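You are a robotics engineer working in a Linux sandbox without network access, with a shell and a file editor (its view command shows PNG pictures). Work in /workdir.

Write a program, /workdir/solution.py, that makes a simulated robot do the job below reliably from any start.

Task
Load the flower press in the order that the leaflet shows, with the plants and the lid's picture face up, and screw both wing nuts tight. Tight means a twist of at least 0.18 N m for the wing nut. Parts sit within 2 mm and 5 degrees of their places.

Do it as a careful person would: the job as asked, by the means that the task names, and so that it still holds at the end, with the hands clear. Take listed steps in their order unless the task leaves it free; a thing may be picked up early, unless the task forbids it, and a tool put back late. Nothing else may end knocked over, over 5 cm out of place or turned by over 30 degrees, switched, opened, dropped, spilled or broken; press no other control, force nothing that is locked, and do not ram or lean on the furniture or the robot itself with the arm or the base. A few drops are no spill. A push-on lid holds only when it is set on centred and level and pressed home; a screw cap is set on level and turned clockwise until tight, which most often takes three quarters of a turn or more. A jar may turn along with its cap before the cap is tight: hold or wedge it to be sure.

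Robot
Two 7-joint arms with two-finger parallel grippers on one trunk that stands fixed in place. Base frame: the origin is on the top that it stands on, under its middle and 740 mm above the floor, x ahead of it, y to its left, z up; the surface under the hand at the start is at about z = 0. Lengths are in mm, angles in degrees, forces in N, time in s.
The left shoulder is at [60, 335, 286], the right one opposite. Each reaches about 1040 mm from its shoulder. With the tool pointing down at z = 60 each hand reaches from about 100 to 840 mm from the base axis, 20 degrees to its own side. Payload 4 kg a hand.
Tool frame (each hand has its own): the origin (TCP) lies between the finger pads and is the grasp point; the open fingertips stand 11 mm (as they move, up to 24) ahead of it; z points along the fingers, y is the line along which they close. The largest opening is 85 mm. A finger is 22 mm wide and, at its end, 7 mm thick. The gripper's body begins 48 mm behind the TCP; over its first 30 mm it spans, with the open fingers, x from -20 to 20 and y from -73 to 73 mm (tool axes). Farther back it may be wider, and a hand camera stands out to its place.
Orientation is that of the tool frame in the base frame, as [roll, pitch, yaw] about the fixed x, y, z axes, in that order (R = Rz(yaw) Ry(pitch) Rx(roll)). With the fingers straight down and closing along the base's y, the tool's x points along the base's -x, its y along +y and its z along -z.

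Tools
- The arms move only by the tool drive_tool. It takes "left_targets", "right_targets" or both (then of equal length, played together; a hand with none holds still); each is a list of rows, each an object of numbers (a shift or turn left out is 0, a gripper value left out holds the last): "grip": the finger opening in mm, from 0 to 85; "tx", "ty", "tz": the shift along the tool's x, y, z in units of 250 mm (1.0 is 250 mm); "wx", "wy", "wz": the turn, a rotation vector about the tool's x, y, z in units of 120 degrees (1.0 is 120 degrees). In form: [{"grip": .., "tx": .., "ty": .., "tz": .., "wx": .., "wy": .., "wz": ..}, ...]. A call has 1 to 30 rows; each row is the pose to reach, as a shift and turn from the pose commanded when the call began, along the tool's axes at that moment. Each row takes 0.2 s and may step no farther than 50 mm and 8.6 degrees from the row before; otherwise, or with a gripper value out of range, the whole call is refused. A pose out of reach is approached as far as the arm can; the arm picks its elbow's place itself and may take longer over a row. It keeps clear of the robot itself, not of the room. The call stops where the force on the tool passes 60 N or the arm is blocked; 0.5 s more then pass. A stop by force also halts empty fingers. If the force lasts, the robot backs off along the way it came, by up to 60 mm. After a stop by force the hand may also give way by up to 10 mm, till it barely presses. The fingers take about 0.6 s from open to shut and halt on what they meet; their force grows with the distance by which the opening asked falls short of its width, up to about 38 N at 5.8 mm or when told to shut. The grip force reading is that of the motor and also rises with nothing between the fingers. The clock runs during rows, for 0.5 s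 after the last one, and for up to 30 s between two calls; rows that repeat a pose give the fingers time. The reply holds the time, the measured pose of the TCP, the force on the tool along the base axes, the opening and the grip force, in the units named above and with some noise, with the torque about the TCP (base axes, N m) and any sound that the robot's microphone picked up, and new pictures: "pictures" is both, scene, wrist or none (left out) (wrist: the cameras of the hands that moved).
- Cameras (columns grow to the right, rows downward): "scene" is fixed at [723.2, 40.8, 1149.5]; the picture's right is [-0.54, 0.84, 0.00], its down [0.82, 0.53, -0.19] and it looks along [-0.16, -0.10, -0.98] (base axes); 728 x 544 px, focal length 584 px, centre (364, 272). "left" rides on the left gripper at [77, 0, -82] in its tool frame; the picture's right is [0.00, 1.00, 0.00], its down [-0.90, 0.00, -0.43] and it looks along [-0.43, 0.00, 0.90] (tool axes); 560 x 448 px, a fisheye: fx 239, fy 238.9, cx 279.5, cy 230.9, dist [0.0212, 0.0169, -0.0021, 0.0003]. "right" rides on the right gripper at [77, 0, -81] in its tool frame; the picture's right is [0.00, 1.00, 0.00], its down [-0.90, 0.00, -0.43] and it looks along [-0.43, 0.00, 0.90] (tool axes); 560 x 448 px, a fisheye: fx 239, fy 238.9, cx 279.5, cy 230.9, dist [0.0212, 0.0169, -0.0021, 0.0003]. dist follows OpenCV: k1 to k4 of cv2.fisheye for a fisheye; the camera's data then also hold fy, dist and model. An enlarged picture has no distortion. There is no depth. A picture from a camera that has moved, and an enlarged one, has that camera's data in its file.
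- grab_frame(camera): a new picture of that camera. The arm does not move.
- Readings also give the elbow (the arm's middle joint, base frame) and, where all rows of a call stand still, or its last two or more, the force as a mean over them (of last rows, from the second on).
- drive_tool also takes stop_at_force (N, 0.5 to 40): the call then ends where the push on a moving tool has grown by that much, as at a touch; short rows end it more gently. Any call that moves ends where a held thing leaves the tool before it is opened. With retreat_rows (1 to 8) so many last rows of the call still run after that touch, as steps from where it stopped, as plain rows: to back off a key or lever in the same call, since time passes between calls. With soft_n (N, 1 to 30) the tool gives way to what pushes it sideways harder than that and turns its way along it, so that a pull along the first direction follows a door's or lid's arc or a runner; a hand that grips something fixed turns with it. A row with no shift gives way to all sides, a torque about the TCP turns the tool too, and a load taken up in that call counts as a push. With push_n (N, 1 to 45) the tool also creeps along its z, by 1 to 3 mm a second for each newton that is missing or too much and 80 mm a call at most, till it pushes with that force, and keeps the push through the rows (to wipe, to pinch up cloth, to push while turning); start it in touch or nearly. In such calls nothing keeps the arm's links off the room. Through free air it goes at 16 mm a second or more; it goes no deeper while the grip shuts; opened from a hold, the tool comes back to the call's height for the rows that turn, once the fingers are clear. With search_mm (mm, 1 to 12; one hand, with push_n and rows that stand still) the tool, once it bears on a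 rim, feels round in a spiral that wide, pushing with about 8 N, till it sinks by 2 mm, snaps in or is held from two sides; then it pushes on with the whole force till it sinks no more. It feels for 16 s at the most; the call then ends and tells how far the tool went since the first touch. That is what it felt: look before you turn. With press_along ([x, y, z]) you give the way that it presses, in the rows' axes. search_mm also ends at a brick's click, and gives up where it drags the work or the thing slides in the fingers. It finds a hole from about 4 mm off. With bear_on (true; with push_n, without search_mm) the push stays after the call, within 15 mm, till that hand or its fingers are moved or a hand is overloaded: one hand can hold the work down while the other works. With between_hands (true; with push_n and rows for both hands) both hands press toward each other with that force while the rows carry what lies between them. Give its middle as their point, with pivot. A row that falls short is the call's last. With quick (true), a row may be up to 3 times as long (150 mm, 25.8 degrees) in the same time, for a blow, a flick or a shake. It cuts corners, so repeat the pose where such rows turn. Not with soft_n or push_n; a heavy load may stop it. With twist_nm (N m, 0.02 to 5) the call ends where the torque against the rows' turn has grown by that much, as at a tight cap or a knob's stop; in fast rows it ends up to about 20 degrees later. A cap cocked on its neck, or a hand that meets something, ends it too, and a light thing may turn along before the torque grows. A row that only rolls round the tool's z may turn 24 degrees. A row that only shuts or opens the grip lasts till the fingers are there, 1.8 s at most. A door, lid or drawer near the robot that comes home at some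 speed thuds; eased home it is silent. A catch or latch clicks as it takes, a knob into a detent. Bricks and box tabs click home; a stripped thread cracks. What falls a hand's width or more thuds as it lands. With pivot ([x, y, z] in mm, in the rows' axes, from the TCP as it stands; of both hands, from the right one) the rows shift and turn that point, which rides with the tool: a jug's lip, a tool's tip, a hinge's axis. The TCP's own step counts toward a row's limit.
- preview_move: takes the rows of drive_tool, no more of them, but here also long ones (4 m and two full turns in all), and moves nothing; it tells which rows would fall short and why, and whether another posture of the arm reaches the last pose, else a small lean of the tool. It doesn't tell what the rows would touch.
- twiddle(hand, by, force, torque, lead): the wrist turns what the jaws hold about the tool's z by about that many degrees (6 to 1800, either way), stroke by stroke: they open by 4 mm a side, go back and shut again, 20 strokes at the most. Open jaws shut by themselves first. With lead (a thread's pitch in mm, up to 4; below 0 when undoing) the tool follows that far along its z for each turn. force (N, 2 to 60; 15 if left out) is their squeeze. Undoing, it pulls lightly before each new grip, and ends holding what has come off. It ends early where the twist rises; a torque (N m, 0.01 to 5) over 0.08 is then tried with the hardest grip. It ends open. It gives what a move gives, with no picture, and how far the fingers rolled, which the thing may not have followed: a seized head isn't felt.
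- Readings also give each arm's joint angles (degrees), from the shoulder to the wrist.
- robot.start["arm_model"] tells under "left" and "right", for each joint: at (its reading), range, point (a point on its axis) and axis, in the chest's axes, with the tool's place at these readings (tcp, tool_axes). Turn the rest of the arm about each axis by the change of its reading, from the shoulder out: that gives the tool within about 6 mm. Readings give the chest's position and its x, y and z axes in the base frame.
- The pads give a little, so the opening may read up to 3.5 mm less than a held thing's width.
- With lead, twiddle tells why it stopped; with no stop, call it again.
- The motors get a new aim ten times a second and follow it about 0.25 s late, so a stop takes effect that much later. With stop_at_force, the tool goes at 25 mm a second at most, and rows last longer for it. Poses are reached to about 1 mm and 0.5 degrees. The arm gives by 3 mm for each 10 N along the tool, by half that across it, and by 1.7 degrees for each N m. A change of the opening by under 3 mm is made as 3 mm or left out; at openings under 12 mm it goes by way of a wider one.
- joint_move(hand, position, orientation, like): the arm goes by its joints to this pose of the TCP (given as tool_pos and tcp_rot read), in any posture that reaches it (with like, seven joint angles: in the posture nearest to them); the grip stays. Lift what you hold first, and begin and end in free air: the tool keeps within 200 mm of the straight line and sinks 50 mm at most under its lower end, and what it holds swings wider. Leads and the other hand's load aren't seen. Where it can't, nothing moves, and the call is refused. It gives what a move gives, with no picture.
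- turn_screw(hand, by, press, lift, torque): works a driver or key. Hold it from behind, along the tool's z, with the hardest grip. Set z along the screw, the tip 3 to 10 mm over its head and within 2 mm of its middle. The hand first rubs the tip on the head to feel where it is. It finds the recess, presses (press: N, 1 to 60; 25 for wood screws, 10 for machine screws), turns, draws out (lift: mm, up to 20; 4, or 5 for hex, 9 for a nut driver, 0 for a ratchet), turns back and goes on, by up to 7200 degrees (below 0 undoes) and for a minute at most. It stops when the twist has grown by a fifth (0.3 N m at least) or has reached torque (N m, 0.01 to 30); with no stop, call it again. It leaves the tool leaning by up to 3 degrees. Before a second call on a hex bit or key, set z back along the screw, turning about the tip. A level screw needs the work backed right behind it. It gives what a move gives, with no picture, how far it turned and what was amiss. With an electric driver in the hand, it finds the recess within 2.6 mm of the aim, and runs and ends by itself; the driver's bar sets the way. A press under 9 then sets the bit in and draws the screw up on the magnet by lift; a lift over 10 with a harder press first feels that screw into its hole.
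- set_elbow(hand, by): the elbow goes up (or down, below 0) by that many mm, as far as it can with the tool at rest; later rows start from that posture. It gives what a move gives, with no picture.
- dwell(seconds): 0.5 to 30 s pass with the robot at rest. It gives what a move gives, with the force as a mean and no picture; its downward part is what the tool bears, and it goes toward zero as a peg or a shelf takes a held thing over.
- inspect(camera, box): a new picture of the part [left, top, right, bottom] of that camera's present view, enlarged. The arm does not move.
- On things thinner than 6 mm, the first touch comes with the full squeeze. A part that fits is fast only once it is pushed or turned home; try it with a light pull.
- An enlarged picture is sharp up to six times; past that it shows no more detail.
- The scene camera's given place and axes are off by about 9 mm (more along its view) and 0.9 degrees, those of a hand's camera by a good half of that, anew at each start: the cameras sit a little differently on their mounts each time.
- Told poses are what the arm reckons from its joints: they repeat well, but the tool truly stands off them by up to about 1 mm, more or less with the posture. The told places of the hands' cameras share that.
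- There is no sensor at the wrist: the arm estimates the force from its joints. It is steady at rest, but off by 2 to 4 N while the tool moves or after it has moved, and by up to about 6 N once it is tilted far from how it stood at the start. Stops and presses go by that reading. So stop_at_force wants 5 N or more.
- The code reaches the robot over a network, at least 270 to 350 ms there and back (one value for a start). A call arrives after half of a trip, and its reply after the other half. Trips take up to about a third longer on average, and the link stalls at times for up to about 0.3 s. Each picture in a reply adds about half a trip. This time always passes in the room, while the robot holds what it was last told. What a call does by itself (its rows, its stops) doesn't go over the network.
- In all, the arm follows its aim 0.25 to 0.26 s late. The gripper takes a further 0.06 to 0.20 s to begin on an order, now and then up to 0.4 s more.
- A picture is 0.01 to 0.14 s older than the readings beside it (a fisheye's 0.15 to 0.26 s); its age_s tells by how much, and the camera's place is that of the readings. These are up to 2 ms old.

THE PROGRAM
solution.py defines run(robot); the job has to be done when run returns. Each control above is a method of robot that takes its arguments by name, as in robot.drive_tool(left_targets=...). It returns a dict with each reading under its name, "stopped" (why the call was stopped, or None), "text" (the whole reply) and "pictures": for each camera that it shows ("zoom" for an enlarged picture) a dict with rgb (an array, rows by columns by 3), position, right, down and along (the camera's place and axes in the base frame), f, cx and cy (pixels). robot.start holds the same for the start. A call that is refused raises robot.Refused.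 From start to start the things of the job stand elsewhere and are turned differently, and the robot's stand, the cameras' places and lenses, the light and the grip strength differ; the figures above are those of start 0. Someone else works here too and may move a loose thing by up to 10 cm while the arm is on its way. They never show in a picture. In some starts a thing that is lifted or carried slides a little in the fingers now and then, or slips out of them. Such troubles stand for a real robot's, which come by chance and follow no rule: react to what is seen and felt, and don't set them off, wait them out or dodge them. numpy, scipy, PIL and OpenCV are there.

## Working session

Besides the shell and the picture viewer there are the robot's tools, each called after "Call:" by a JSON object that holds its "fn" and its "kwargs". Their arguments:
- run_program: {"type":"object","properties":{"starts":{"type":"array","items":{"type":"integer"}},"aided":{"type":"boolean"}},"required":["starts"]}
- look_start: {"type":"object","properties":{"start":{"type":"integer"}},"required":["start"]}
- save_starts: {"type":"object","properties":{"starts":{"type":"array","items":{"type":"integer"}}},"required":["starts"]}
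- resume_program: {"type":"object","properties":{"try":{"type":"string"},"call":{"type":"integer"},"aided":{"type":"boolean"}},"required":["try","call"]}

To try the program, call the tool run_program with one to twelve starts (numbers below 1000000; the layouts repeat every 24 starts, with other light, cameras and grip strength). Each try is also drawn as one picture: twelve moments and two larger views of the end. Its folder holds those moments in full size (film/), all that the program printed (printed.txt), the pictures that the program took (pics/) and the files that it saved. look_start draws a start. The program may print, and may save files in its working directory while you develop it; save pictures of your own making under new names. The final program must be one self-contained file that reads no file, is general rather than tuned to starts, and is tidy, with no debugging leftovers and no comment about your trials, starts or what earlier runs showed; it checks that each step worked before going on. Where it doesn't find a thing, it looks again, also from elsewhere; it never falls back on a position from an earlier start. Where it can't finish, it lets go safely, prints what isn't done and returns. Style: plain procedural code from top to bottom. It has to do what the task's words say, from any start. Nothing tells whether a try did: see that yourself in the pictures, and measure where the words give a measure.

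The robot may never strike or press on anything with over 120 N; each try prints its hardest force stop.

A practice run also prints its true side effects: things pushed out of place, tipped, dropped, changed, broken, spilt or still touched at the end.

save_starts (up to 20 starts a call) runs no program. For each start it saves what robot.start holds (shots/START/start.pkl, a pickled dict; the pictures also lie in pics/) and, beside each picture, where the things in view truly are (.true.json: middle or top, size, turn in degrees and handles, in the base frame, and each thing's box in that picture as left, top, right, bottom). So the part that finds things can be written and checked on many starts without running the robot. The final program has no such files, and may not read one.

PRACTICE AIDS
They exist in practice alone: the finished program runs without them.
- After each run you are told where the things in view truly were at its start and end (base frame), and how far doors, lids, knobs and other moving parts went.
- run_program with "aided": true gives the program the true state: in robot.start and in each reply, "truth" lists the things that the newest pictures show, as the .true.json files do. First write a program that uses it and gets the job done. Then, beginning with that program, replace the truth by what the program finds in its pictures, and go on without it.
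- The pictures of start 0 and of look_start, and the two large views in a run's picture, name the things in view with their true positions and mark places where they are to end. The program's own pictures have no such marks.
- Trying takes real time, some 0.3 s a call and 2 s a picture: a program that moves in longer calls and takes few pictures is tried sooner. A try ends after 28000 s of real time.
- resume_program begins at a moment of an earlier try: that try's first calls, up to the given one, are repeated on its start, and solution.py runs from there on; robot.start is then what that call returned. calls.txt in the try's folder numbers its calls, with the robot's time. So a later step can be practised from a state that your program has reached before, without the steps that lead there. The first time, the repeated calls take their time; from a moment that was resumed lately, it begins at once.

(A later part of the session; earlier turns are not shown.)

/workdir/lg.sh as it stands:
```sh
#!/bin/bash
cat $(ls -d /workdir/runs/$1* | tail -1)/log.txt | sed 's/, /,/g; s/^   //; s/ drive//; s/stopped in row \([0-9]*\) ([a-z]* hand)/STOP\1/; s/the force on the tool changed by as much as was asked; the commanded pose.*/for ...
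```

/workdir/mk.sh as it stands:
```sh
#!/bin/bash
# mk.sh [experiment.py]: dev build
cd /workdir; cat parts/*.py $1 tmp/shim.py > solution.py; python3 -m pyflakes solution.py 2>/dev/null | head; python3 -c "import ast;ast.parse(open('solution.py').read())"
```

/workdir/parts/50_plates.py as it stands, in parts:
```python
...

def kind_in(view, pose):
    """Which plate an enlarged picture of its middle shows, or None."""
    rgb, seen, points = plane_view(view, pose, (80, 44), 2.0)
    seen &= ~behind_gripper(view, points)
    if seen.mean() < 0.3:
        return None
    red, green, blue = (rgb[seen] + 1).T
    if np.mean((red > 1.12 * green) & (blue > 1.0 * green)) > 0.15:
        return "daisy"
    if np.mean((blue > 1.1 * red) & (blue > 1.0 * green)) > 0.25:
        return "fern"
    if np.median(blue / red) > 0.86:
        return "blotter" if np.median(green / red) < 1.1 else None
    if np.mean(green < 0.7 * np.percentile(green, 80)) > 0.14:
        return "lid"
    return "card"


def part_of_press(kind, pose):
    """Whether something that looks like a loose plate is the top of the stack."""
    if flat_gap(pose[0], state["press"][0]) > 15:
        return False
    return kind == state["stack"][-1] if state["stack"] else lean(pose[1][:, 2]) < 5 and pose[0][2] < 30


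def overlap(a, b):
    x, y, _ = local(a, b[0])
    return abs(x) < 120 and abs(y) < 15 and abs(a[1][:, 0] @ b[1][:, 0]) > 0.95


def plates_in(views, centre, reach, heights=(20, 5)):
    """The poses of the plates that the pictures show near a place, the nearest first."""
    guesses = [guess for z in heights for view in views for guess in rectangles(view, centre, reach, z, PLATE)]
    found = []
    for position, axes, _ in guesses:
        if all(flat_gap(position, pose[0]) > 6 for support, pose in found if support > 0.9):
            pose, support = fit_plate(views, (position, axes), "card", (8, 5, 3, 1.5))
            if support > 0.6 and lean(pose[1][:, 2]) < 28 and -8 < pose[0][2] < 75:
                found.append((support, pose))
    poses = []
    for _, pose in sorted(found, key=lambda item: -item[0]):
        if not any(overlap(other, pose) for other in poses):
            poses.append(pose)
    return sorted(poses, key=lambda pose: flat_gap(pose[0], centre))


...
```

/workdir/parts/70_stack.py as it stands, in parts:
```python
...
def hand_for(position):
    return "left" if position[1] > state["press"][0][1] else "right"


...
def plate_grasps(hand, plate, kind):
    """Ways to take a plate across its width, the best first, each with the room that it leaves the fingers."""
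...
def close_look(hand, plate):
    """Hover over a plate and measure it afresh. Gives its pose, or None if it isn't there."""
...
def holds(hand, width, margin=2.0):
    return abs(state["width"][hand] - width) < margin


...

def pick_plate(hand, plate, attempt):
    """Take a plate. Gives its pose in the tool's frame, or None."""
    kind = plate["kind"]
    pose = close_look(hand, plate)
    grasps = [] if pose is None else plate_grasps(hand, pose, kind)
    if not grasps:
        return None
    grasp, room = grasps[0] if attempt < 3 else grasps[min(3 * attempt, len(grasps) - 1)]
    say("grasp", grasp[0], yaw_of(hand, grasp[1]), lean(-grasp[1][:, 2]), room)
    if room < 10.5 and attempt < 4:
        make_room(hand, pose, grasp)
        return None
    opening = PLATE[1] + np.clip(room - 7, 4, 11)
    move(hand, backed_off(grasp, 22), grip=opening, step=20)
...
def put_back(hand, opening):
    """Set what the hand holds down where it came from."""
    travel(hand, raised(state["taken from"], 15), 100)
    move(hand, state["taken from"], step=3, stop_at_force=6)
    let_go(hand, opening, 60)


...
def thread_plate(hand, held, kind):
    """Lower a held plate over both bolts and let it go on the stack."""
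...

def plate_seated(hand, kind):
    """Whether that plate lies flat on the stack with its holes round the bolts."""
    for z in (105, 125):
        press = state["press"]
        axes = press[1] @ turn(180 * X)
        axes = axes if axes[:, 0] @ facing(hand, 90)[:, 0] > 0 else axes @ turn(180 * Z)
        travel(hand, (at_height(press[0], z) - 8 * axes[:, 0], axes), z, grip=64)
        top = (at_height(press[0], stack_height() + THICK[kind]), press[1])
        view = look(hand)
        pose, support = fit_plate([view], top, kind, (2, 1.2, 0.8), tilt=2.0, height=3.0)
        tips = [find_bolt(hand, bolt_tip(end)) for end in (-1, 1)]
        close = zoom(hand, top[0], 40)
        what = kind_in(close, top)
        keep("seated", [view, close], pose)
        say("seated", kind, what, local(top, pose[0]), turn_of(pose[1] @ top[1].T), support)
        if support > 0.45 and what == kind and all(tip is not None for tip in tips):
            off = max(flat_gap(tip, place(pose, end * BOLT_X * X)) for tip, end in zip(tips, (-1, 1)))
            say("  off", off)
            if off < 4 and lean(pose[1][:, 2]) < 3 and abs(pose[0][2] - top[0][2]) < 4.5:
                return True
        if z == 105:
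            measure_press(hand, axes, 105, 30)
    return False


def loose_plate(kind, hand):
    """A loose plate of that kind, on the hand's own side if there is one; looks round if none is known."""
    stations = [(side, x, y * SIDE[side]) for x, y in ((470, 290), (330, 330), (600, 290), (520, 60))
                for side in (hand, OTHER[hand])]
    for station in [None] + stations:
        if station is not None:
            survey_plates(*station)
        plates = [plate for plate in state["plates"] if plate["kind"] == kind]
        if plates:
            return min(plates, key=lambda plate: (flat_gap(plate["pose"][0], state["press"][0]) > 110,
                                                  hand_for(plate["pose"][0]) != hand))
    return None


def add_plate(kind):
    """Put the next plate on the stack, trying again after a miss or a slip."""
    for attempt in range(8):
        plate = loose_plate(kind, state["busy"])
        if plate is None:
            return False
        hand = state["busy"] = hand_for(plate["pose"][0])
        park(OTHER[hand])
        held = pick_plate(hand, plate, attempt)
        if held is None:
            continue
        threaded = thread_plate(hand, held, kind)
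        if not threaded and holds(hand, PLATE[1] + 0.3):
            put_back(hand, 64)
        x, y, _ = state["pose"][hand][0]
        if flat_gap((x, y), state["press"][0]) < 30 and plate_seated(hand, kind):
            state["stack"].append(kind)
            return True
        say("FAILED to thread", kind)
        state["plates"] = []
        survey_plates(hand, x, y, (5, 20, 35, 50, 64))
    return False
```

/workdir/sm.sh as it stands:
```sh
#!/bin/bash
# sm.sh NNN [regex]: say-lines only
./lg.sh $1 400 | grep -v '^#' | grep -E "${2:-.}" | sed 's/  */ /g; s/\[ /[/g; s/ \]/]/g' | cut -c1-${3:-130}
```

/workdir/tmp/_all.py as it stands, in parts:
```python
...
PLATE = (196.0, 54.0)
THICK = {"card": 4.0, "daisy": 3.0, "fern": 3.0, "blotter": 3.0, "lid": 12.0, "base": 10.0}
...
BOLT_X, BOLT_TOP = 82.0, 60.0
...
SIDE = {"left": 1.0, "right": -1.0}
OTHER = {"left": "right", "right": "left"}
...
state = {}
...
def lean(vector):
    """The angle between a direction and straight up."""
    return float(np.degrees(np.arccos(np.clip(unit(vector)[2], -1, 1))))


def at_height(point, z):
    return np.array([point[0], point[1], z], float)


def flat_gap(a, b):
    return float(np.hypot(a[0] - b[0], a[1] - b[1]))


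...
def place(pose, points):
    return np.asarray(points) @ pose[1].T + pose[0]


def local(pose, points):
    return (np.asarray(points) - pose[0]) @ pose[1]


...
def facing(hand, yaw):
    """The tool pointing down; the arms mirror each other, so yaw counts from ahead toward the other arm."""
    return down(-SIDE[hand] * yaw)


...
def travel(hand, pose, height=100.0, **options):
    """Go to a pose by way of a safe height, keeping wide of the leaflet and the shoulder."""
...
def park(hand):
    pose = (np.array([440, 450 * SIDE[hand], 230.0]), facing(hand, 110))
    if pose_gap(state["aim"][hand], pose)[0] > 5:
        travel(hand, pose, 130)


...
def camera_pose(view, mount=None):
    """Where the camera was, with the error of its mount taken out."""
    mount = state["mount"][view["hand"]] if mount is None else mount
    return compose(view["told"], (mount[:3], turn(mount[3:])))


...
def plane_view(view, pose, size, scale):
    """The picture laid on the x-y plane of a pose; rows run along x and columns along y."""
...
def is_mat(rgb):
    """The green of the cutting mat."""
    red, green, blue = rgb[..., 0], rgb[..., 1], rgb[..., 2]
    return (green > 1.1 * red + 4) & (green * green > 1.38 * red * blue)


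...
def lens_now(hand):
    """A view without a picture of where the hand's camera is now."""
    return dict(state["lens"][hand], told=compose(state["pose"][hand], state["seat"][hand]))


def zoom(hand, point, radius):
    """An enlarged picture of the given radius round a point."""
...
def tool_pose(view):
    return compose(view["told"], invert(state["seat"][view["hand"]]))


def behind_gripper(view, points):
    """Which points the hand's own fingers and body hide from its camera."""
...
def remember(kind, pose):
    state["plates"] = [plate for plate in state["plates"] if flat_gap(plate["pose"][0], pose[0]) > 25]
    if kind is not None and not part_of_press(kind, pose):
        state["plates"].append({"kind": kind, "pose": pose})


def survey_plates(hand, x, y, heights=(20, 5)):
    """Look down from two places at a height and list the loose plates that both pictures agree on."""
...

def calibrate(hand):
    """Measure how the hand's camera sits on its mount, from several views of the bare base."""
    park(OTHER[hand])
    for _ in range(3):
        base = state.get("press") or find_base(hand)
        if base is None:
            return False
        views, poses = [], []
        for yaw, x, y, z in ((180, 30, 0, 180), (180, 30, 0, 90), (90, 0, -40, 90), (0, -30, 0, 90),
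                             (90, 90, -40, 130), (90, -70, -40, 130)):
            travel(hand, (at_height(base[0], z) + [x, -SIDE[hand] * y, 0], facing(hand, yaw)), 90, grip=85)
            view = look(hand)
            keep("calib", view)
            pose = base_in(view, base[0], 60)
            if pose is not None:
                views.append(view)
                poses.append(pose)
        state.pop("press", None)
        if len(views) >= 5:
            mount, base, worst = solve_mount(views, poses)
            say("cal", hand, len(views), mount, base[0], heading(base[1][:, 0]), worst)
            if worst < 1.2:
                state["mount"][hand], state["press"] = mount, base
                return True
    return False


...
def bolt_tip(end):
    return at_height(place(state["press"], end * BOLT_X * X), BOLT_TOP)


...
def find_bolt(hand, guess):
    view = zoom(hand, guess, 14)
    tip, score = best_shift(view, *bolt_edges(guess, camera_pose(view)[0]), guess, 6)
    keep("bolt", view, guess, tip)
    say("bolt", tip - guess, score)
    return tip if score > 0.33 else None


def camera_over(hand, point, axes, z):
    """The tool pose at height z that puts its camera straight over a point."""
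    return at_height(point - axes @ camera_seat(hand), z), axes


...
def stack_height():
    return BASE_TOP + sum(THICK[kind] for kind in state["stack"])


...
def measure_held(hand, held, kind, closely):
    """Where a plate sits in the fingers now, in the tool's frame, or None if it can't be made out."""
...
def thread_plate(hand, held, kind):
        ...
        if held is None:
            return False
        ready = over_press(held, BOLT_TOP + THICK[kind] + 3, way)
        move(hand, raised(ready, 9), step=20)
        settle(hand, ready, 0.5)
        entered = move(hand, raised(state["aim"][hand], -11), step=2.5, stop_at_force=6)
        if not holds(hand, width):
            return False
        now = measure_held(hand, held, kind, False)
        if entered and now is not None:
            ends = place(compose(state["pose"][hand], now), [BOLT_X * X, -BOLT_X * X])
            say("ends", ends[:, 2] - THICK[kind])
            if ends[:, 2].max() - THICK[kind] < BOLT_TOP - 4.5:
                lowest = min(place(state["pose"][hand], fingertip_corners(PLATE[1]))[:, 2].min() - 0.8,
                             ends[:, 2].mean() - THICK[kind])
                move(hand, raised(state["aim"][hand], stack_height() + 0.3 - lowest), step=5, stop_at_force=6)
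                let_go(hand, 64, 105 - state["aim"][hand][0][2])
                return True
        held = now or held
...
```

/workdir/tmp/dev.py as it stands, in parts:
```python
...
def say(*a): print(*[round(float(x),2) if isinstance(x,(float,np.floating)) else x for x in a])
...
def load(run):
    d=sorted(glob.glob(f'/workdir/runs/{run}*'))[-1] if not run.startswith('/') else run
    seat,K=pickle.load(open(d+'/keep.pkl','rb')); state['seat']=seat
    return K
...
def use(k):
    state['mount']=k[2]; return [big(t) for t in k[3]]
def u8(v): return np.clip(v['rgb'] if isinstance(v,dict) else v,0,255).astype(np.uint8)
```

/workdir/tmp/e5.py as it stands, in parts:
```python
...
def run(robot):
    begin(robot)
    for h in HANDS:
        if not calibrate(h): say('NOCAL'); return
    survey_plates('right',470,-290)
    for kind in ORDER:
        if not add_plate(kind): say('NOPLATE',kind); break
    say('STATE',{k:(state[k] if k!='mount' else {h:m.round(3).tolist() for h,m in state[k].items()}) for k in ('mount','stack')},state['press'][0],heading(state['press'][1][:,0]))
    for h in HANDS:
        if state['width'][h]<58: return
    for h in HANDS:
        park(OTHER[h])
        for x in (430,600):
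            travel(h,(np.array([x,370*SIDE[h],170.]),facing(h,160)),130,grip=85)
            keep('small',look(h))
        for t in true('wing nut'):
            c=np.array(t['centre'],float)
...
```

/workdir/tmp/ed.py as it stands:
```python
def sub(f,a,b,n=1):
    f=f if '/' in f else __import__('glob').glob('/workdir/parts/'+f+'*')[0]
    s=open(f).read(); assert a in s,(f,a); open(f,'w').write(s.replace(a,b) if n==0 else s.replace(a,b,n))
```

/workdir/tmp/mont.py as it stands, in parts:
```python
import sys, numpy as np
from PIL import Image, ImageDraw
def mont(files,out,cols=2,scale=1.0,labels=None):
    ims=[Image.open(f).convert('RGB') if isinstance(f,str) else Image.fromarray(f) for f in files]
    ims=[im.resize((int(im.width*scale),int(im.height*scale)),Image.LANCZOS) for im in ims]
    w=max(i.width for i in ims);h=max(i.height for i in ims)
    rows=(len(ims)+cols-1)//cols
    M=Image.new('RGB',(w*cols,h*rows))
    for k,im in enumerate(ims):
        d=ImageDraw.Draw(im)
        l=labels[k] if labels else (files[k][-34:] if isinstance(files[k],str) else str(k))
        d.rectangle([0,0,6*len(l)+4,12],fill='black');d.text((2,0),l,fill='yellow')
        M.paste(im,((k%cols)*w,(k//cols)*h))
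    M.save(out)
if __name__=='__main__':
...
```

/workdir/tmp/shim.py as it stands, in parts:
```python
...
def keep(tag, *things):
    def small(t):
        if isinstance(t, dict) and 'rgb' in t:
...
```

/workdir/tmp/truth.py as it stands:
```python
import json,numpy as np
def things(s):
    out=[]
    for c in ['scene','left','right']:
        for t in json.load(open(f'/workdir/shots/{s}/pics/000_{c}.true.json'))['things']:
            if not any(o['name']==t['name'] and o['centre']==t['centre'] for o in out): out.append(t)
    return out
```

View /workdir/tmp/m.png

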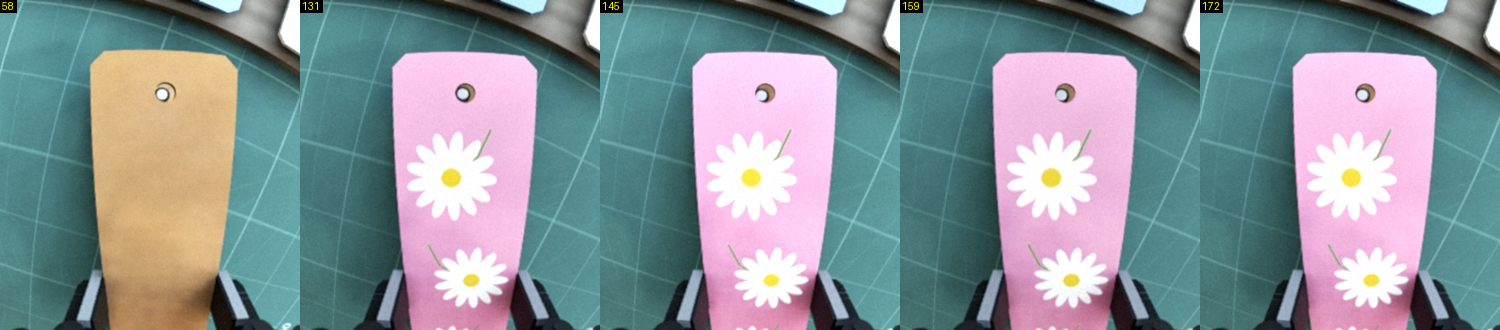

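```bash
cd /workdir && python3 - <<'E'
import sys; sys.path.insert(0,'tmp')
from ed import sub
s=open('parts/50_plates.py').read()
a=s.index('def kind_in'); b=s.index('def part_of_press')
s=s[:a]+'''def kind_in(view, pose):
    """Which plate an enlarged picture of its middle shows, told by its print against its own ground; or None."""
    rgb, seen, points = plane_view(view, pose, (70, 42), 2.0)
    seen &= ~behind_gripper(view, points)
    if seen.mean() < 0.3:
        return None
    colours = rgb[seen] + 5
    red, green, blue = colours.T
    if np.mean(green * green < 0.85 * red * blue) > 0.25:
        return "daisy"
    ground = np.median(colours[blue >= np.percentile(blue, 60)], axis=0)
    red, green, blue = (colours / ground).T
    if np.mean((green > 1.12 * red) & (green > 1.12 * blue)) > 0.08:
        return "fern"
    if np.mean((red > 1.05 * green) & (green < 0.8)) > 0.15:
        return "lid" if ground[2] < ground[0] else None
    if np.percentile(green, 10) < 0.6 or np.mean(is_mat(colours)) > 0.5:
        return None
    return "blotter" if ground[2] > 0.84 * ground[0] else "card"


def has_hole(view, pose):
    """Whether a hole shows where a plate has the one that is nearer to the camera."""
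    end = np.sign(local(pose, camera_pose(view)[0])[0])
    rgb, seen, points = plane_view(view, (place(pose, end * BOLT_X * X), pose[1]), (16, 24), 1.0)
    red = cv2.blur(rgb[..., 0], (3, 3))
    hidden = not seen.all() or behind_gripper(view, points).any()
    return hidden or red[3:-3, 7:-7].min() < 0.85 * np.median(red)


'''+s[b:]
s=s.replace('''            if support > 0.6 and lean(pose[1][:, 2]) < 28 and -8 < pose[0][2] < 75:
''','''            holed = flat_gap(pose[0], state["press"][0]) < 100 or any(has_hole(view, pose) for view in views)
            if support > 0.7 and holed and lean(pose[1][:, 2]) < 28 and -8 < pose[0][2] < 75:
''')
open('parts/50_plates.py','w').write(s)
sub('60','''def calibrate(hand):''','''def refine_height(hand):
    """Take the last error out of the camera's height: a bolt tip has to stay put when it is seen from all sides."""
    axes, guess = facing(hand, 90), bolt_tip(-SIDE[hand] * np.sign(state["press"][1][1, 0]))
    slopes, tips = [], []
    for offset in (70 * X, 70 * axes[:, 0], -70 * X, -25 * axes[:, 0]):
        travel(hand, camera_over(hand, guess + offset, axes, 92), 92)
        tip = find_bolt(hand, guess)
        if tip is not None:
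            ray = tip - camera_pose(lens_now(hand))[0]
            slopes.append(ray[:2] / ray[2])
            tips.append(tip[:2])
    if len(tips) < 3:
        return False
    slopes, tips = slopes - np.mean(slopes, axis=0), tips - np.mean(tips, axis=0)
    rise = np.sum(slopes * tips) / np.sum(slopes * slopes)
    say("rise", rise, (tips - rise * slopes).round(2).tolist())
    state["mount"][hand][:3] += rise * -Z @ state["seat"][hand][1]
    return np.abs(tips - rise * slopes).max() < 1.0


def calibrate(hand):''')
sub('60','''                state["mount"][hand], state["press"] = mount, base
                return True
''','''                state["mount"][hand], state["press"] = mount, base
                if refine_height(hand):
                    return True
''')
sub('70','''        now = measure_held(hand, held, kind, False)
''','''        now = measure_held(hand, held, kind, False)
        say("entered", entered)
''')
E
cat > tmp/t1.py <<'E'
from dev import *
from collections import Counter
for r in ('015_start7','015_start4','015_start22'):
    K=load(r); T=things(int(r[9:])); out=[]
    for k in K:
        if k[0]=='kind':
            v,p,kind=use(k); t=min(T,key=lambda t:flat_gap(t['centre'],p[0]))
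            out.append((t['name'][:10] if flat_gap(t['centre'],p[0])<15 else '-',kind_in(v,p)))
        if k[0]=='seated':
            vs,p=use(k); out.append(('S',kind_in(vs[1],p)))
    print(Counter(o for o in out if o[0]!='S'), [o[1] for o in out if o[0]=='S'])
    for k in K:
        if k[0]=='survey':
            vs=use(k)[0]; c=at_height(tool_pose(vs[0])[0],0); b=[t for t in T if 'base' in t['name']][0]
            state['press']=(np.array(b['centre'],float),np.eye(3))
            print(k[1],[p[0].round().astype(int).tolist() for p in plates_in(vs,c,260)])
E
python3 tmp/t1.py
```

```text
Counter({('corrugated', 'card'): 7, ('blotter', 'blotter'): 5, ('flower pre', 'daisy'): 4, ('fern sheet', 'fern'): 3, ('daisy shee', 'daisy'): 2, ('-', 'card'): 2, ('flower pre', 'card'): 2, ('press lid', 'lid'): 1}) ['card', 'card', 'daisy', 'daisy', 'daisy', 'blotter', 'card']
32 [[505, -238, 22], [422, -234, 21], [587, -241, 21], [341, -231, 20]]
208 [[444, 73, 23], [414, 313, 23], [496, 311, 24], [578, 311, 24]]
222 [[496, 313, 21], [414, 314, 21], [578, 312, 22], [444, 72, 18]]
231 [[496, 313, 21], [414, 313, 20], [579, 312, 22], [445, 71, 16]]
344 [[414, 314, 20]]
350 [[422, -234, 22], [341, -231, 21]]
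356 [[414, 313, 21], [252, 368, 22]]
362 [[340, -231, 20], [422, -235, 24]]
367 [[414, 314, 21]]
372 [[423, -234, 22]]
377 [[415, 314, 24]]
384 [[445, 75, 25], [422, -234, 21]]
Counter({('corrugated', 'card'): 7, ('blotter', 'blotter'): 4, ('daisy shee', 'daisy'): 2, ('fern sheet', 'fern'): 2, ('press lid', 'lid'): 2, ('flower pre', 'blotter'): 2, ('-', 'blotter'): 1, ('flower pre', 'daisy'): 1}) ['card', 'card', 'daisy', 'blotter', 'card', 'blotter', 'blotter', 'card', 'lid']
32 [[505, -231, 21], [423, -233, 20], [588, -229, 20], [341, -235, 19]]
110 [[423, -233, 21], [341, -235, 19]]
115 [[496, 313, 21], [413, 313, 21], [578, 313, 22], [258, 361, 23], [465, 75, 23]]
219 [[423, -233, 21]]
224 [[414, 313, 21], [258, 361, 21], [463, 79, 37]]
Counter({('corrugated', 'card'): 6, ('blotter', 'blotter'): 4, ('fern sheet', 'fern'): 3, ('press lid', 'lid'): 3, ('daisy shee', 'daisy'): 2, ('blotter', 'card'): 1, ('-', 'card'): 1}) ['card', 'daisy', 'blotter', 'card', 'fern', 'blotter', 'card', 'lid']
32 [[465, -263, 21], [547, -263, 21], [383, -263, 18], [629, -262, 21]]
160 []
166 [[464, 263, 21], [406, 273, 28], [546, 263, 22], [629, 262, 23]]
```

```bash
cd /workdir && python3 - <<'E'
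import sys; sys.path.insert(0,'tmp')
from ed import sub
s=open('parts/70_stack.py').read()
a=s.index('def plate_seated'); b=s.index('def loose_plate')
s=s[:a]+'''def plate_seated(hand, kind):
    """Whether that plate shows on top of the stack, with both bolts standing clear."""
    top = (at_height(state["press"][0], stack_height() + THICK[kind]), state["press"][1])
    close = zoom(hand, top[0], 40)
    keep("seated", [close], top)
    say("seated", kind, kind_in(close, top))
    return kind_in(close, top) == kind and all(find_bolt(hand, bolt_tip(end)) is not None for end in (-1, 1))


def lies_in_place(pose, kind):
    press = state["press"]
    return (flat_gap(pose[0], press[0]) < 3.5 and abs(pose[1][:, 0] @ press[1][:, 0]) > 0.999
            and abs(pose[0][2] - stack_height() - THICK[kind]) < 2.5 and lean(pose[1][:, 2]) < 3)


'''+s[b:]
a=s.index('def add_plate')
s=s[:a]+'''def add_plate(kind):
    """Put the next plate on the stack, trying again after a miss or a slip."""
    for attempt in range(8):
        plate = loose_plate(kind, state["busy"])
        if plate is None:
            return False
        hand = state["busy"] = hand_for(plate["pose"][0])
        park(OTHER[hand])
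        pose = close_look(hand, plate)
        if pose is None:
            continue
        if lies_in_place(pose, kind) and plate_seated(hand, kind):
            remember(None, pose)
            return True
        held = pick_plate(hand, pose, kind, attempt)
        if held is None:
            continue
        if thread_plate(hand, held, kind) and plate_seated(hand, kind):
            return True
        say("FAILED to thread", kind)
        if holds(hand, PLATE[1] + 0.3):
            put_back(hand, 64)
        state["plates"] = []
        survey_plates(hand, *state["pose"][hand][0][:2], (5, 20, 35, 50, 64))
    return False
'''
s=s.replace('''def pick_plate(hand, plate, attempt):
    """Take a plate. Gives its pose in the tool's frame, or None."""
    kind = plate["kind"]
    pose = close_look(hand, plate)
    grasps = [] if pose is None else plate_grasps(hand, pose, kind)
''','''def pick_plate(hand, pose, kind, attempt):
    """Take a plate. Gives its pose in the tool's frame, or None."""
    grasps = plate_grasps(hand, pose, kind)
''')
open('parts/70_stack.py','w').write(s)
sub('tmp/e5.py',"say('NOPLATE',kind); break\n","say('NOPLATE',kind); break\n        state['stack'].append(kind)\n")
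E
./mk.sh tmp/e5.py
cat > tmp/sum.py <<'E'
import sys,glob,re
for d in sorted(glob.glob(f'/workdir/runs/{sys.argv[1]}*')):
    try: L=open(d+'/log.txt').read().split('\n')
    except Exception: print(d,'nolog'); continue
    s=[re.sub(r'^\[\d+ \d+s\] ','',l) for l in L if l.startswith('[')]
    ent=''.join('+' if 'True' in l else '-' for l in s if l.startswith('entered'))
    print(d.split('/')[-1],'rise',[l.split()[1] for l in s if l.startswith('rise')],'ent',ent,'grasps',sum(l.startswith('grasp') for l in s),
      [l[:60] for l in s if re.match('FAILED|NO',l)], 'TB' if any('Traceback' in l for l in L) else '', set(re.sub(r'[\d.]+','#',l)[8:90] for l in L if l.startswith('   TEXT') and 'force on the tool changed' not in l) or '')
E
```

```text
(no output)
```

Call:
{"fn": "run_program", "kwargs": {"starts": [7,4,8,10], "aided": true}}

```text
start 7: the program ran to its end; ended at 518 s after 365 calls; force stops 0; side effects: none; picture: runs/016_start7/film.png
truly, at the start (base frame, mm): flower press base middle [442.0, 71.0, 30.0], turned 108.0 degrees; corrugated card middle [422.0, -234.0, 20.0], turned 88.0 degrees; daisy sheet middle [586.0, -240.0, 20.0], turned 88.0 degrees; blotter middle [340.0, -232.0, 20.0], turned 88.0 degrees; corrugated card middle [578.0, 313.0, 20.0], turned 90.0 degrees; fern sheet middle [414.0, 313.0, 20.0], turned 90.0 degrees; blotter middle [496.0, 313.0, 20.0], turned 90.0 degrees; corrugated card middle [504.0, -237.0, 20.0], turned 88.0 degrees; press lid middle [253.0, 366.0, 17.0], turned -19.0 degrees; brass washer middle [544.0, -372.0, 20.0], turned 88.0 degrees; brass washer middle [540.0, 446.0, 20.0], turned 90.0 degrees; wing nut middle [469.0, -369.0, 19.0], turned 178.0 degrees; wing nut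 middle [387.0, 458.0, 15.0], turned -147.0 degrees; fern sheet board middle [455.0, 340.0, 11.0], turned 90.0 degrees; flower press leaflet middle [170.0, 32.0, 133.0], turned 90.0 degrees; daisy sheet board middle [462.0, -263.0, 11.0], turned 88.0 degrees
truly, at the end (base frame, mm): flower press base middle [443.0, 71.0, 30.0], turned 108.0 degrees; corrugated card middle [443.0, 72.0, 26.0], turned 108.0 degrees; daisy sheet middle [444.0, 71.0, 19.0], turned 108.0 degrees; blotter middle [442.0, 71.0, 22.0], turned 108.0 degrees; corrugated card middle [443.0, 71.0, 35.0], turned 108.0 degrees; fern sheet middle [442.0, 72.0, 29.0], turned 108.0 degrees; blotter middle [442.0, 72.0, 32.0], turned 108.0 degrees; corrugated card middle [443.0, 71.0, 16.0], turned 108.0 degrees; press lid middle [442.0, 71.0, 43.0], turned -72.0 degrees; brass washer middle [544.0, -372.0, 20.0], turned 88.0 degrees; brass washer middle [540.0, 446.0, 20.0], turned 90.0 degrees; wing nut middle [469.0, -369.0, 19.0], turned 178.0 degrees; wing nut middle [387.0, 458.0, 15.0], turned -147.0 degrees; daisy sheet board middle [462.0, -263.0, 11.0], turned 88.0 degrees; fern sheet board middle [455.0, 340.0, 11.0], turned 90.0 degrees

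start 4: the program ran to its end; ended at 475 s after 337 calls; force stops 0; side effects: none; picture: runs/016_start4/film.png
truly, at the start (base frame, mm): flower press base middle [464.0, 74.0, 30.0], turned 78.0 degrees; corrugated card middle [423.0, -233.0, 20.0], turned 91.0 degrees; daisy sheet middle [587.0, -229.0, 20.0], turned 91.0 degrees; blotter middle [341.0, -235.0, 20.0], turned 91.0 degrees; corrugated card middle [578.0, 313.0, 20.0], turned 90.0 degrees; fern sheet middle [414.0, 313.0, 20.0], turned 90.0 degrees; blotter middle [496.0, 313.0, 20.0], turned 90.0 degrees; corrugated card middle [505.0, -231.0, 20.0], turned 91.0 degrees; press lid middle [260.0, 360.0, 17.0], turned 152.0 degrees; brass washer middle [552.0, -363.0, 20.0], turned 91.0 degrees; brass washer middle [540.0, 446.0, 20.0], turned 90.0 degrees; wing nut middle [521.0, -375.0, 16.0], turned -82.0 degrees; wing nut middle [385.0, 475.0, 9.0], turned 6.0 degrees; fern sheet board middle [455.0, 340.0, 11.0], turned 90.0 degrees; daisy sheet board middle [465.0, -259.0, 11.0], turned 91.0 degrees; flower press leaflet middle [174.0, 4.0, 133.0], turned 93.0 degrees
truly, at the end (base frame, mm): flower press base middle [464.0, 74.0, 30.0], turned 78.0 degrees; corrugated card middle [464.0, 74.0, 26.0], turned 78.0 degrees; daisy sheet middle [464.0, 74.0, 19.0], turned 78.0 degrees; blotter middle [464.0, 75.0, 22.0], turned 78.0 degrees; corrugated card middle [464.0, 75.0, 35.0], turned 78.0 degrees; fern sheet middle [463.0, 75.0, 29.0], turned 78.0 degrees; blotter middle [464.0, 75.0, 32.0], turned 78.0 degrees; corrugated card middle [465.0, 74.0, 16.0], turned 78.0 degrees; press lid middle [464.0, 75.0, 43.0], turned 78.0 degrees; brass washer middle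 [552.0, -363.0, 20.0], turned 91.0 degrees; brass washer middle [540.0, 446.0, 20.0], turned 90.0 degrees; wing nut middle [520.0, -373.0, 15.0], turned -82.0 degrees; wing nut middle [385.0, 475.0, 9.0], turned 6.0 degrees; daisy sheet board middle [465.0, -259.0, 11.0], turned 91.0 degrees; fern sheet board middle [455.0, 340.0, 11.0], turned 90.0 degrees

start 8: the program ran to its end; ended at 608 s after 406 calls; force stops 0; side effects: none; picture: runs/016_start8/film.png
truly, at the start (base frame, mm): flower press base middle [466.0, -3.0, 30.0], turned 115.0 degrees; corrugated card middle [468.0, -292.0, 20.0], turned 92.0 degrees; daisy sheet middle [632.0, -288.0, 20.0], turned 92.0 degrees; blotter middle [386.0, -295.0, 20.0], turned 92.0 degrees; corrugated card middle [631.0, 259.0, 20.0], turned 88.0 degrees; fern sheet middle [467.0, 266.0, 20.0], turned 88.0 degrees; blotter middle [549.0, 263.0, 20.0], turned 88.0 degrees; corrugated card middle [550.0, -290.0, 20.0], turned 92.0 degrees; press lid middle [396.0, 267.0, 24.0], turned 88.0 degrees; brass washer middle [598.0, -422.0, 20.0], turned 92.0 degrees; brass washer middle [599.0, 394.0, 20.0], turned 88.0 degrees; wing nut middle [549.0, -421.0, 16.0], turned 41.0 degrees; wing nut middle [432.0, 415.0, 15.0], turned -21.0 degrees; daisy sheet board middle [509.0, -318.0, 11.0], turned 92.0 degrees; fern sheet board middle [509.0, 291.0, 11.0], turned 88.0 degrees; flower press leaflet middle [214.0, -42.0, 133.0], turned 90.0 degrees
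truly, at the end (base frame, mm): flower press base middle [466.0, -4.0, 30.0], turned 116.0 degrees; corrugated card middle [466.0, -4.0, 16.0], turned 116.0 degrees; daisy sheet middle [466.0, -3.0, 19.0], turned 116.0 degrees; blotter middle [466.0, -4.0, 22.0], turned 116.0 degrees; corrugated card middle [466.0, -5.0, 35.0], turned 116.0 degrees; fern sheet middle [465.0, -4.0, 29.0], turned 116.0 degrees; blotter middle [466.0, -4.0, 32.0], turned 116.0 degrees; corrugated card middle [466.0, -3.0, 26.0], turned 116.0 degrees; press lid middle [465.0, -4.0, 43.0], turned 116.0 degrees; brass washer middle [598.0, -422.0, 20.0], turned 92.0 degrees; brass washer middle [599.0, 394.0, 20.0], turned 88.0 degrees; wing nut middle [548.0, -422.0, 15.0], turned 41.0 degrees; wing nut middle [432.0, 415.0, 15.0], turned -21.0 degrees; daisy sheet board middle [509.0, -318.0, 11.0], turned 92.0 degrees; fern sheet board middle [509.0, 291.0, 11.0], turned 88.0 degrees

start 10: the program ran to its end; ended at 473 s after 338 calls; force stops 0; side effects: none; picture: runs/016_start10/film.png
truly, at the start (base frame, mm): flower press base middle [443.0, -34.0, 30.0], turned 84.0 degrees; corrugated card middle [415.0, -304.0, 20.0], turned 88.0 degrees; daisy sheet middle [579.0, -309.0, 20.0], turned 88.0 degrees; blotter middle [333.0, -301.0, 20.0], turned 88.0 degrees; corrugated card middle [585.0, 229.0, 20.0], turned 94.0 degrees; fern sheet middle [421.0, 217.0, 20.0], turned 94.0 degrees; blotter middle [503.0, 223.0, 20.0], turned 94.0 degrees; corrugated card middle [497.0, -307.0, 20.0], turned 88.0 degrees; press lid middle [340.0, 211.0, 24.0], turned 94.0 degrees; brass washer middle [537.0, -441.0, 20.0], turned 88.0 degrees; brass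 washer middle [538.0, 359.0, 20.0], turned 94.0 degrees; wing nut middle [462.0, -438.0, 19.0], turned 178.0 degrees; wing nut middle [461.0, 384.0, 8.0], turned 74.0 degrees; fern sheet board middle [460.0, 247.0, 11.0], turned 94.0 degrees; daisy sheet board middle [456.0, -332.0, 11.0], turned 88.0 degrees; flower press leaflet middle [168.0, -48.0, 133.0], turned 90.0 degrees
truly, at the end (base frame, mm): flower press base middle [442.0, -34.0, 30.0], turned 84.0 degrees; corrugated card middle [441.0, -34.0, 26.0], turned 84.0 degrees; daisy sheet middle [442.0, -34.0, 19.0], turned 84.0 degrees; blotter middle [441.0, -34.0, 22.0], turned 84.0 degrees; corrugated card middle [442.0, -34.0, 35.0], turned 84.0 degrees; fern sheet middle [442.0, -34.0, 29.0], turned 84.0 degrees; blotter middle [442.0, -34.0, 32.0], turned 84.0 degrees; corrugated card middle [441.0, -34.0, 16.0], turned 84.0 degrees; press lid middle [442.0, -34.0, 43.0], turned 84.0 degrees; brass washer middle [537.0, -441.0, 20.0], turned 88.0 degrees; brass washer middle [538.0, 359.0, 20.0], turned 94.0 degrees; wing nut middle [462.0, -438.0, 19.0], turned 178.0 degrees; wing nut middle [461.0, 384.0, 8.0], turned 74.0 degrees; daisy sheet board middle [456.0, -332.0, 11.0], turned 88.0 degrees; fern sheet board middle [460.0, 247.0, 11.0], turned 94.0 degrees
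```

```bash
cd /workdir && python3 tmp/sum.py 016; ./sm.sh 016_start7 rise; ./sm.sh 016_start8 'rise|close|grasp|betw' | tail -14
```

```text
016_start10 rise ['1.21', '1.85'] ent ++++++++ grasps 8 []  
016_start4 rise ['0.63', '1.63'] ent ++++++++ grasps 8 []  
016_start7 rise ['0.66', '0.53'] ent +++++++-+ grasps 8 []  
016_start8 rise ['0.81', '-0.08'] ent +++++++-+ grasps 11 ['FAILED to thread lid', 'FAILED to thread lid', 'FAILED to thread lid']  {'stopped in row # (left hand): the held thing left the tool; the commanded pose is '}
[23 37s] rise 0.66 [[-0.29,0.42],[0.6,-0.09],[-0.18,-0.45],[-0.12,0.12]]
[44 73s] rise 0.53 [[-0.0,0.07],[0.06,-0.12],[-0.12,0.07],[0.06,-0.01]]
[235 339s] grasp [632.01 267.58 34.95] 92.55 0.57 40.0
[239 346s] between True [0.16 0.1 0.03] 1.0
[262 375s] close lid [394.31 266.95 29.64] 87.92 1.73 1.0
[262 375s] grasp [394.94 274.97 40.96] 92.08 1.73 40.0
[266 382s] between True [-0.26 0.14 0.1] 1.0
[290 424s] close lid [340.36 268.52 20.36] 85.96 19.87 1.0
[290 424s] grasp [334.89 258.9 33.6] 89.77 30.73 40.0
[294 430s] between True [0.36 3.05 -0.45] 0.98
[323 477s] close lid [464.01 123.61 22.93] 125.79 11.22 1.0
[323 477s] grasp [461.46 130.7 34.6] 53.85 11.22 27.88
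[327 483s] between True [-0.02 0.35 0.41] 1.0
[344 511s] close lid [461.61 123.17 23.04] 126.46 8.22 1.0
[344 511s] grasp [458.59 130.51 36.82] 54.74 20.85 30.97
[348 518s] between True [0.03 0.06 0.35] 0.98
```

```bash
cd /workdir && ./lg.sh 016_start8 190 | awk '/^\[262 /,/^\[345 /' | sed 's/ M\[[^]]*\]//; s/ J\[[^]]*\]//; s/{.stop_at_force.: 6}/*/' | grep -v -E 'bolt|spacing|plate' | cut -c1-130; cat > tmp/t1.py <<'E'
from dev import *
K=load('016_start8'); ims=[];lab=[]
for k in K:
    if 262<=k[1]<350 and k[0] in('hover','between','held'):
        a=use(k)[0]; v=a[0] if isinstance(a,list) else a
        ims.append(u8(v)); lab.append(k[0]+str(k[1]))
mont(ims,'tmp/m.png',5,.5,lab)
E
python3 tmp/t1.py
```

```text
[262 375s] close lid [394.31 266.95  29.64] 87.92 1.73 1.0
[262 375s] grasp [394.94 274.97  40.96] 92.08 1.73 40.0
#263 l [395.4,274.8,63.0] [178.5,-0.2,-91.9] F[0.4,-0.6,2.3] w66.8/0.3  
#264 l [395.2,274.9,56.9] [178.5,-0.2,-91.9] F[1.7,-0.6,1.4] w66.8/0.0  
#265 l [394.6,275.0,40.6] [178.5,-0.2,-91.9] F[1.9,-0.7,2.1] w66.8/0.1 * 
[266 382s] between True [-0.26  0.14  0.1 ] 1.0
#267 l [394.9,275.0,40.8] [178.5,-0.2,-91.9] F[2.2,-0.5,2.1] w54.0/20.9  
#268 l [394.6,274.5,52.8] [178.5,-0.2,-91.9] F[0.1,-1.2,0.2] w54.0/20.2  
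#269 l [412.4,227.9,97.7] [178.4,0.2,-81.1] F[0.6,0.7,1.3] w47.6/0.0  STOP5: the held thing left the tool; the commanded pose is n
#271 l [565.8,82.6,189.8] [178.6,0.0,-64.1] F[0.1,-1.2,1.7] w47.2/0.2  
[272 392s]   press? [465.48  -3.43  35.6 ] 1.0 0.0
#273 l [438.1,156.7,96.7] [178.6,-0.1,-64.1] F[1.6,-0.6,1.9] w47.2/0.0  
#275 l [510.3,8.6,96.0] [178.6,0.0,-64.2] F[0.8,-0.2,1.1] w47.2/0.1  
[276 398s] FAILED to thread lid
#277 l [511.0,39.1,202.9] [179.8,-0.3,-159.2] F[0.2,-1.1,-0.1] w85.2/0.1  
#278 l [510.5,43.7,215.2] [-179.9,-0.1,-175.0] F[1.0,-0.3,-0.3] w85.2/0.0  
#280 l [510.0,-26.5,214.9] [-180.0,-0.1,-174.9] F[0.8,0.3,1.0] w85.2/0.1  
#283 l [469.8,324.8,214.8] [-179.9,-0.1,-174.8] F[1.9,-1.3,0.1] w85.2/0.1  
#285 l [469.9,254.5,214.7] [-180.0,-0.1,-174.9] F[0.3,0.1,1.4] w85.2/0.0  
#288 l [336.9,276.0,91.8] [-161.6,23.3,-86.5] F[2.3,-0.5,1.5] w66.4/0.0  
[290 424s] close lid [340.36 268.52  20.36] 85.96 19.87 1.0
[290 424s] grasp [334.89 258.9   33.6 ] 89.77 30.73 40.0
#291 l [327.3,250.3,52.7] [-158.5,22.5,-85.2] F[2.3,-0.7,1.1] w66.4/0.1  
#292 l [329.5,253.0,47.0] [-158.6,22.5,-85.2] F[2.6,-0.4,1.2] w66.4/0.1  
#293 l [334.9,259.0,33.5] [-158.6,22.5,-85.2] F[1.8,-1.0,1.2] w66.4/0.0 * 
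[294 430s] between True [ 0.36  3.05 -0.45] 0.98
#295 l [334.8,258.7,33.6] [-158.6,22.4,-85.2] F[1.3,-1.1,1.8] w54.0/20.1  
#296 l [334.7,258.7,45.8] [-158.6,22.4,-85.2] F[2.2,-0.6,-0.7] w54.0/20.6  
#297 l [427.5,181.2,100.3] [179.1,24.3,-64.5] F[0.0,-0.3,0.3] w54.0/21.0  
#299 l [499.2,32.7,100.0] [179.2,24.3,-64.5] F[1.7,-0.4,0.8] w54.0/20.1  
[303 440s] held lid [-3.89 -0.44 25.66] [ 0.3  27.26 -0.01] 0.64
#304 l [471.4,-16.9,105.1] [179.5,27.3,-64.4] F[1.2,-1.8,0.3] w54.0/20.1  
#305 l [471.7,-16.9,96.0] [179.4,27.3,-64.4] F[1.3,-2.1,0.0] w54.0/20.2  
#306 l [471.7,-17.1,93.0] [179.4,27.3,-64.4] F[1.1,-2.8,1.0] w54.0/19.9 * STOP5: force
[307 449s] held lid [-3.74 -0.86 27.13] [-0.15 27.82  0.27] 0.98
[307 449s] entered False
#308 l [471.8,-17.1,122.5] [179.4,27.3,-64.4] F[1.5,-1.0,-1.4] w54.0/20.1  
#309 l [433.9,156.1,110.0] [-179.7,27.4,-63.9] F[1.2,-2.2,1.1] w45.6/0.0  STOP7: the held thing left the tool; the commanded pose 
#311 l [498.2,35.4,107.5] [-179.9,28.0,-64.1] F[1.1,-1.0,-0.3] w47.6/0.0  
[312 456s] FAILED to thread lid
#313 l [498.3,65.8,204.2] [177.1,3.0,-160.7] F[-0.1,-1.0,1.3] w85.2/0.1  
#314 l [498.1,70.3,214.9] [-179.8,0.0,-175.1] F[0.1,-1.0,1.5] w85.2/0.1  
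#316 l [498.0,0.4,214.9] [-179.8,0.1,-175.1] F[0.1,-0.8,1.0] w85.2/0.1  
#320 l [469.6,105.9,129.7] [171.2,1.3,-76.5] F[0.1,-0.3,1.8] w66.4/0.1  
#321 l [462.7,130.0,94.8] [167.0,4.5,-54.2] F[0.3,0.4,3.1] w66.4/0.0  
[323 477s] close lid [464.01 123.61  22.93] 125.79 11.22 1.0
[323 477s] grasp [461.46 130.7   34.6 ] 53.85 11.22 27.88
#324 l [465.6,132.3,56.1] [169.5,3.9,-54.1] F[-0.5,-0.1,1.6] w66.4/0.0  
#325 l [464.5,131.3,50.1] [169.5,3.9,-54.1] F[0.8,-0.4,2.0] w66.4/0.1  
#326 l [461.7,130.6,34.5] [169.5,3.9,-54.1] F[0.5,-0.2,1.9] w66.4/0.1 * 
[327 483s] between True [-0.02  0.35  0.41] 1.0
#328 l [462.1,130.5,34.8] [169.6,3.9,-54.1] F[1.0,-0.2,1.6] w54.0/20.5  
#329 l [461.9,130.3,47.2] [169.6,3.8,-54.1] F[0.6,-0.2,0.1] w47.2/0.0  
#330 l [461.4,130.5,47.1] [169.5,3.9,-54.1] F[0.7,0.3,-0.3] w47.2/0.1  STOP1: the held thing left the tool; the commanded pose is 
#332 l [510.6,9.5,96.9] [179.6,-0.2,-64.4] F[1.2,-0.5,1.4] w47.6/0.1  
[333 492s] FAILED to thread lid
#334 l [510.6,40.0,203.1] [-180.0,0.0,-159.3] F[0.6,0.0,1.0] w85.2/0.0  
#335 l [510.5,44.4,215.0] [-180.0,0.0,-174.9] F[0.3,-0.5,1.2] w85.2/0.0  
#337 l [510.9,-25.8,214.9] [179.9,0.0,-174.9] F[1.1,-0.6,0.6] w85.2/0.1  
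#341 l [468.6,100.1,129.7] [174.5,0.0,-76.0] F[0.8,-0.5,1.8] w66.4/0.1  
#342 l [459.3,129.4,98.0] [171.6,1.3,-53.5] F[0.1,0.0,0.7] w66.4/0.1  
[344 511s] close lid [461.61 123.17  23.04] 126.46 8.22 1.0
[344 511s] grasp [458.59 130.51  36.82] 54.74 20.85 30.97
#345 l [465.8,126.9,57.7] [171.4,19.1,-56.1] F[1.0,-1.5,0.5] w66.4/0.0  
#346 l [463.3,127.7,51.6] [171.4,19.0,-56.1] F[1.0,-0.9,0.5] w66.4/0.1  
#347 l [458.9,131.0,37.0] [171.4,19.1,-56.1] F[0.1,-1.0,0.6] w66.4/0.1 * 
[348 518s] between True [0.03 0.06 0.35] 0.98
#349 l [459.0,131.0,37.2] [171.4,19.1,-56.1] F[0.1,-1.0,0.5] w54.0/20.7  
#350 l [458.9,131.1,49.6] [171.4,19.0,-56.1] F[-0.4,-0.8,-1.5] w54.0/19.8  
#351 l [429.8,176.8,99.7] [179.0,17.8,-64.5] F[1.6,-0.2,0.1] w54.0/20.2  
#353 l [501.5,28.9,99.4] [178.9,17.8,-64.5] F[0.0,-0.3,0.1] w54.0/19.9  
[357 527s] held lid [11.62 -0.51 10.76] [ 1.22 18.13 -0.  ] 1.0
#358 l [461.2,4.0,97.6] [178.7,18.2,-64.5] F[0.7,-0.3,0.2] w54.0/20.3  
#359 l [462.1,4.0,88.8] [178.7,18.1,-64.5] F[0.4,0.2,1.3] w54.0/20.6  
#360 l [461.7,4.5,77.8] [178.7,18.2,-64.5] F[0.3,-1.6,0.5] w54.0/20.3 * 
[361 535s] held lid [11.73 -0.9  10.96] [ 0.49 18.04  0.29] 0.95
[361 535s] entered True
[361 535s] ends [51.49 51.93]
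#362 l [462.1,4.3,64.6] [178.7,18.2,-64.5] F[1.7,-0.9,1.3] w54.0/20.3 * 
#363 l [462.2,4.3,64.9] [178.7,18.1,-64.5] F[1.7,-1.1,2.2] w64.4/0.2  
#364 l [461.9,4.0,105.4] [178.7,18.1,-64.5] F[0.2,-0.4,1.1] w64.4/0.0  
[365 541s] seated lid lid
[367 541s] STATE {'mount': {'left': [-0.646,2.158,2.453,0.293,-0.408,0.186],'right': [7.594,3.301,2.168,-0.112,-0.225,-0.04],'scen
#368 l [429.1,369.8,169.9] [-179.8,-0.1,-160.2] F[0.6,-2.0,1.6] w85.2/0.1  
#370 l [599.9,370.1,169.3] [-179.9,-0.1,-160.1] F[0.1,0.0,0.6] w85.2/0.0  
#372 l [491.6,450.4,74.9] [-180.0,-0.2,-149.9] F[1.8,0.0,1.3] w85.2/0.1  
#374 l [431.6,414.9,75.5] [179.9,-0.1,-150.0] F[1.5,0.1,2.7] w85.2/0.0  
#376 l [432.1,415.7,75.5] [-180.0,0.1,-55.4] F[1.3,-0.3,1.7] w85.2/0.1  
#377 l [431.6,415.3,75.0] [-180.0,0.1,-40.0] F[1.9,-0.7,1.7] w85.2/0.0  
#379 l [430.9,414.9,74.4] [179.9,0.2,54.4] F[0.7,1.8,1.3] w85.2/0.1  
#380 l [432.0,415.4,75.2] [-179.8,-0.1,70.2] F[0.8,-0.3,0.9] w85.2/0.1  
#382 l [531.9,445.1,74.2] [180.0,0.1,-26.0] F[0.5,-0.5,1.0] w85.2/0.1  
#383 l [599.0,464.6,74.8] [179.8,-0.1,-89.7] F[1.5,-0.8,1.5] w85.2/0.1  
#385 l [598.1,394.0,74.5] [-179.9,0.2,-90.1] F[0.6,0.4,1.1] w85.2/0.1  
#387 l [439.4,450.3,229.6] [-180.0,0.1,-109.8] F[1.0,-0.4,0.8] w85.2/0.0  
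#388 r [430.0,-370.0,169.9] [179.8,-0.1,160.4] F[0.5,1.1,-2.8] w85.2/0.0  
#390 r [600.8,-369.2,170.4] [179.8,-0.1,160.3] F[-1.4,2.4,-2.5] w85.2/0.2  
#392 r [610.4,-454.9,74.5] [179.7,-0.1,150.5] F[-1.2,2.8,0.0] w85.2/0.1  
#394 r [549.7,-420.1,75.7] [179.8,0.1,150.5] F[-0.4,2.3,-1.9] w85.2/0.1  
#396 r [549.8,-420.3,75.6] [-180.0,-0.2,55.8] F[-0.5,2.4,-2.3] w85.2/0.1  
#397 r [550.0,-419.9,75.2] [-179.9,-0.3,40.2] F[-0.5,2.5,-2.3] w85.2/0.1  
#399 r [549.6,-419.6,75.3] [-179.5,0.0,-54.0] F[0.6,1.1,-2.8] w85.2/0.0  
#400 r [549.5,-419.9,75.2] [-179.8,-0.1,-69.7] F[-1.5,1.9,-3.3] w85.2/0.1  
#402 r [579.1,-462.1,75.3] [-179.9,0.0,26.3] F[-1.3,2.8,-1.7] w85.2/0.1  
#403 r [599.2,-490.8,75.4] [180.0,-0.2,90.2] F[-1.4,2.3,-2.1] w85.2/0.0  
#405 r [598.2,-421.0,75.6] [180.0,-0.1,90.2] F[-0.1,1.4,-3.0] w85.2/0.0  
```

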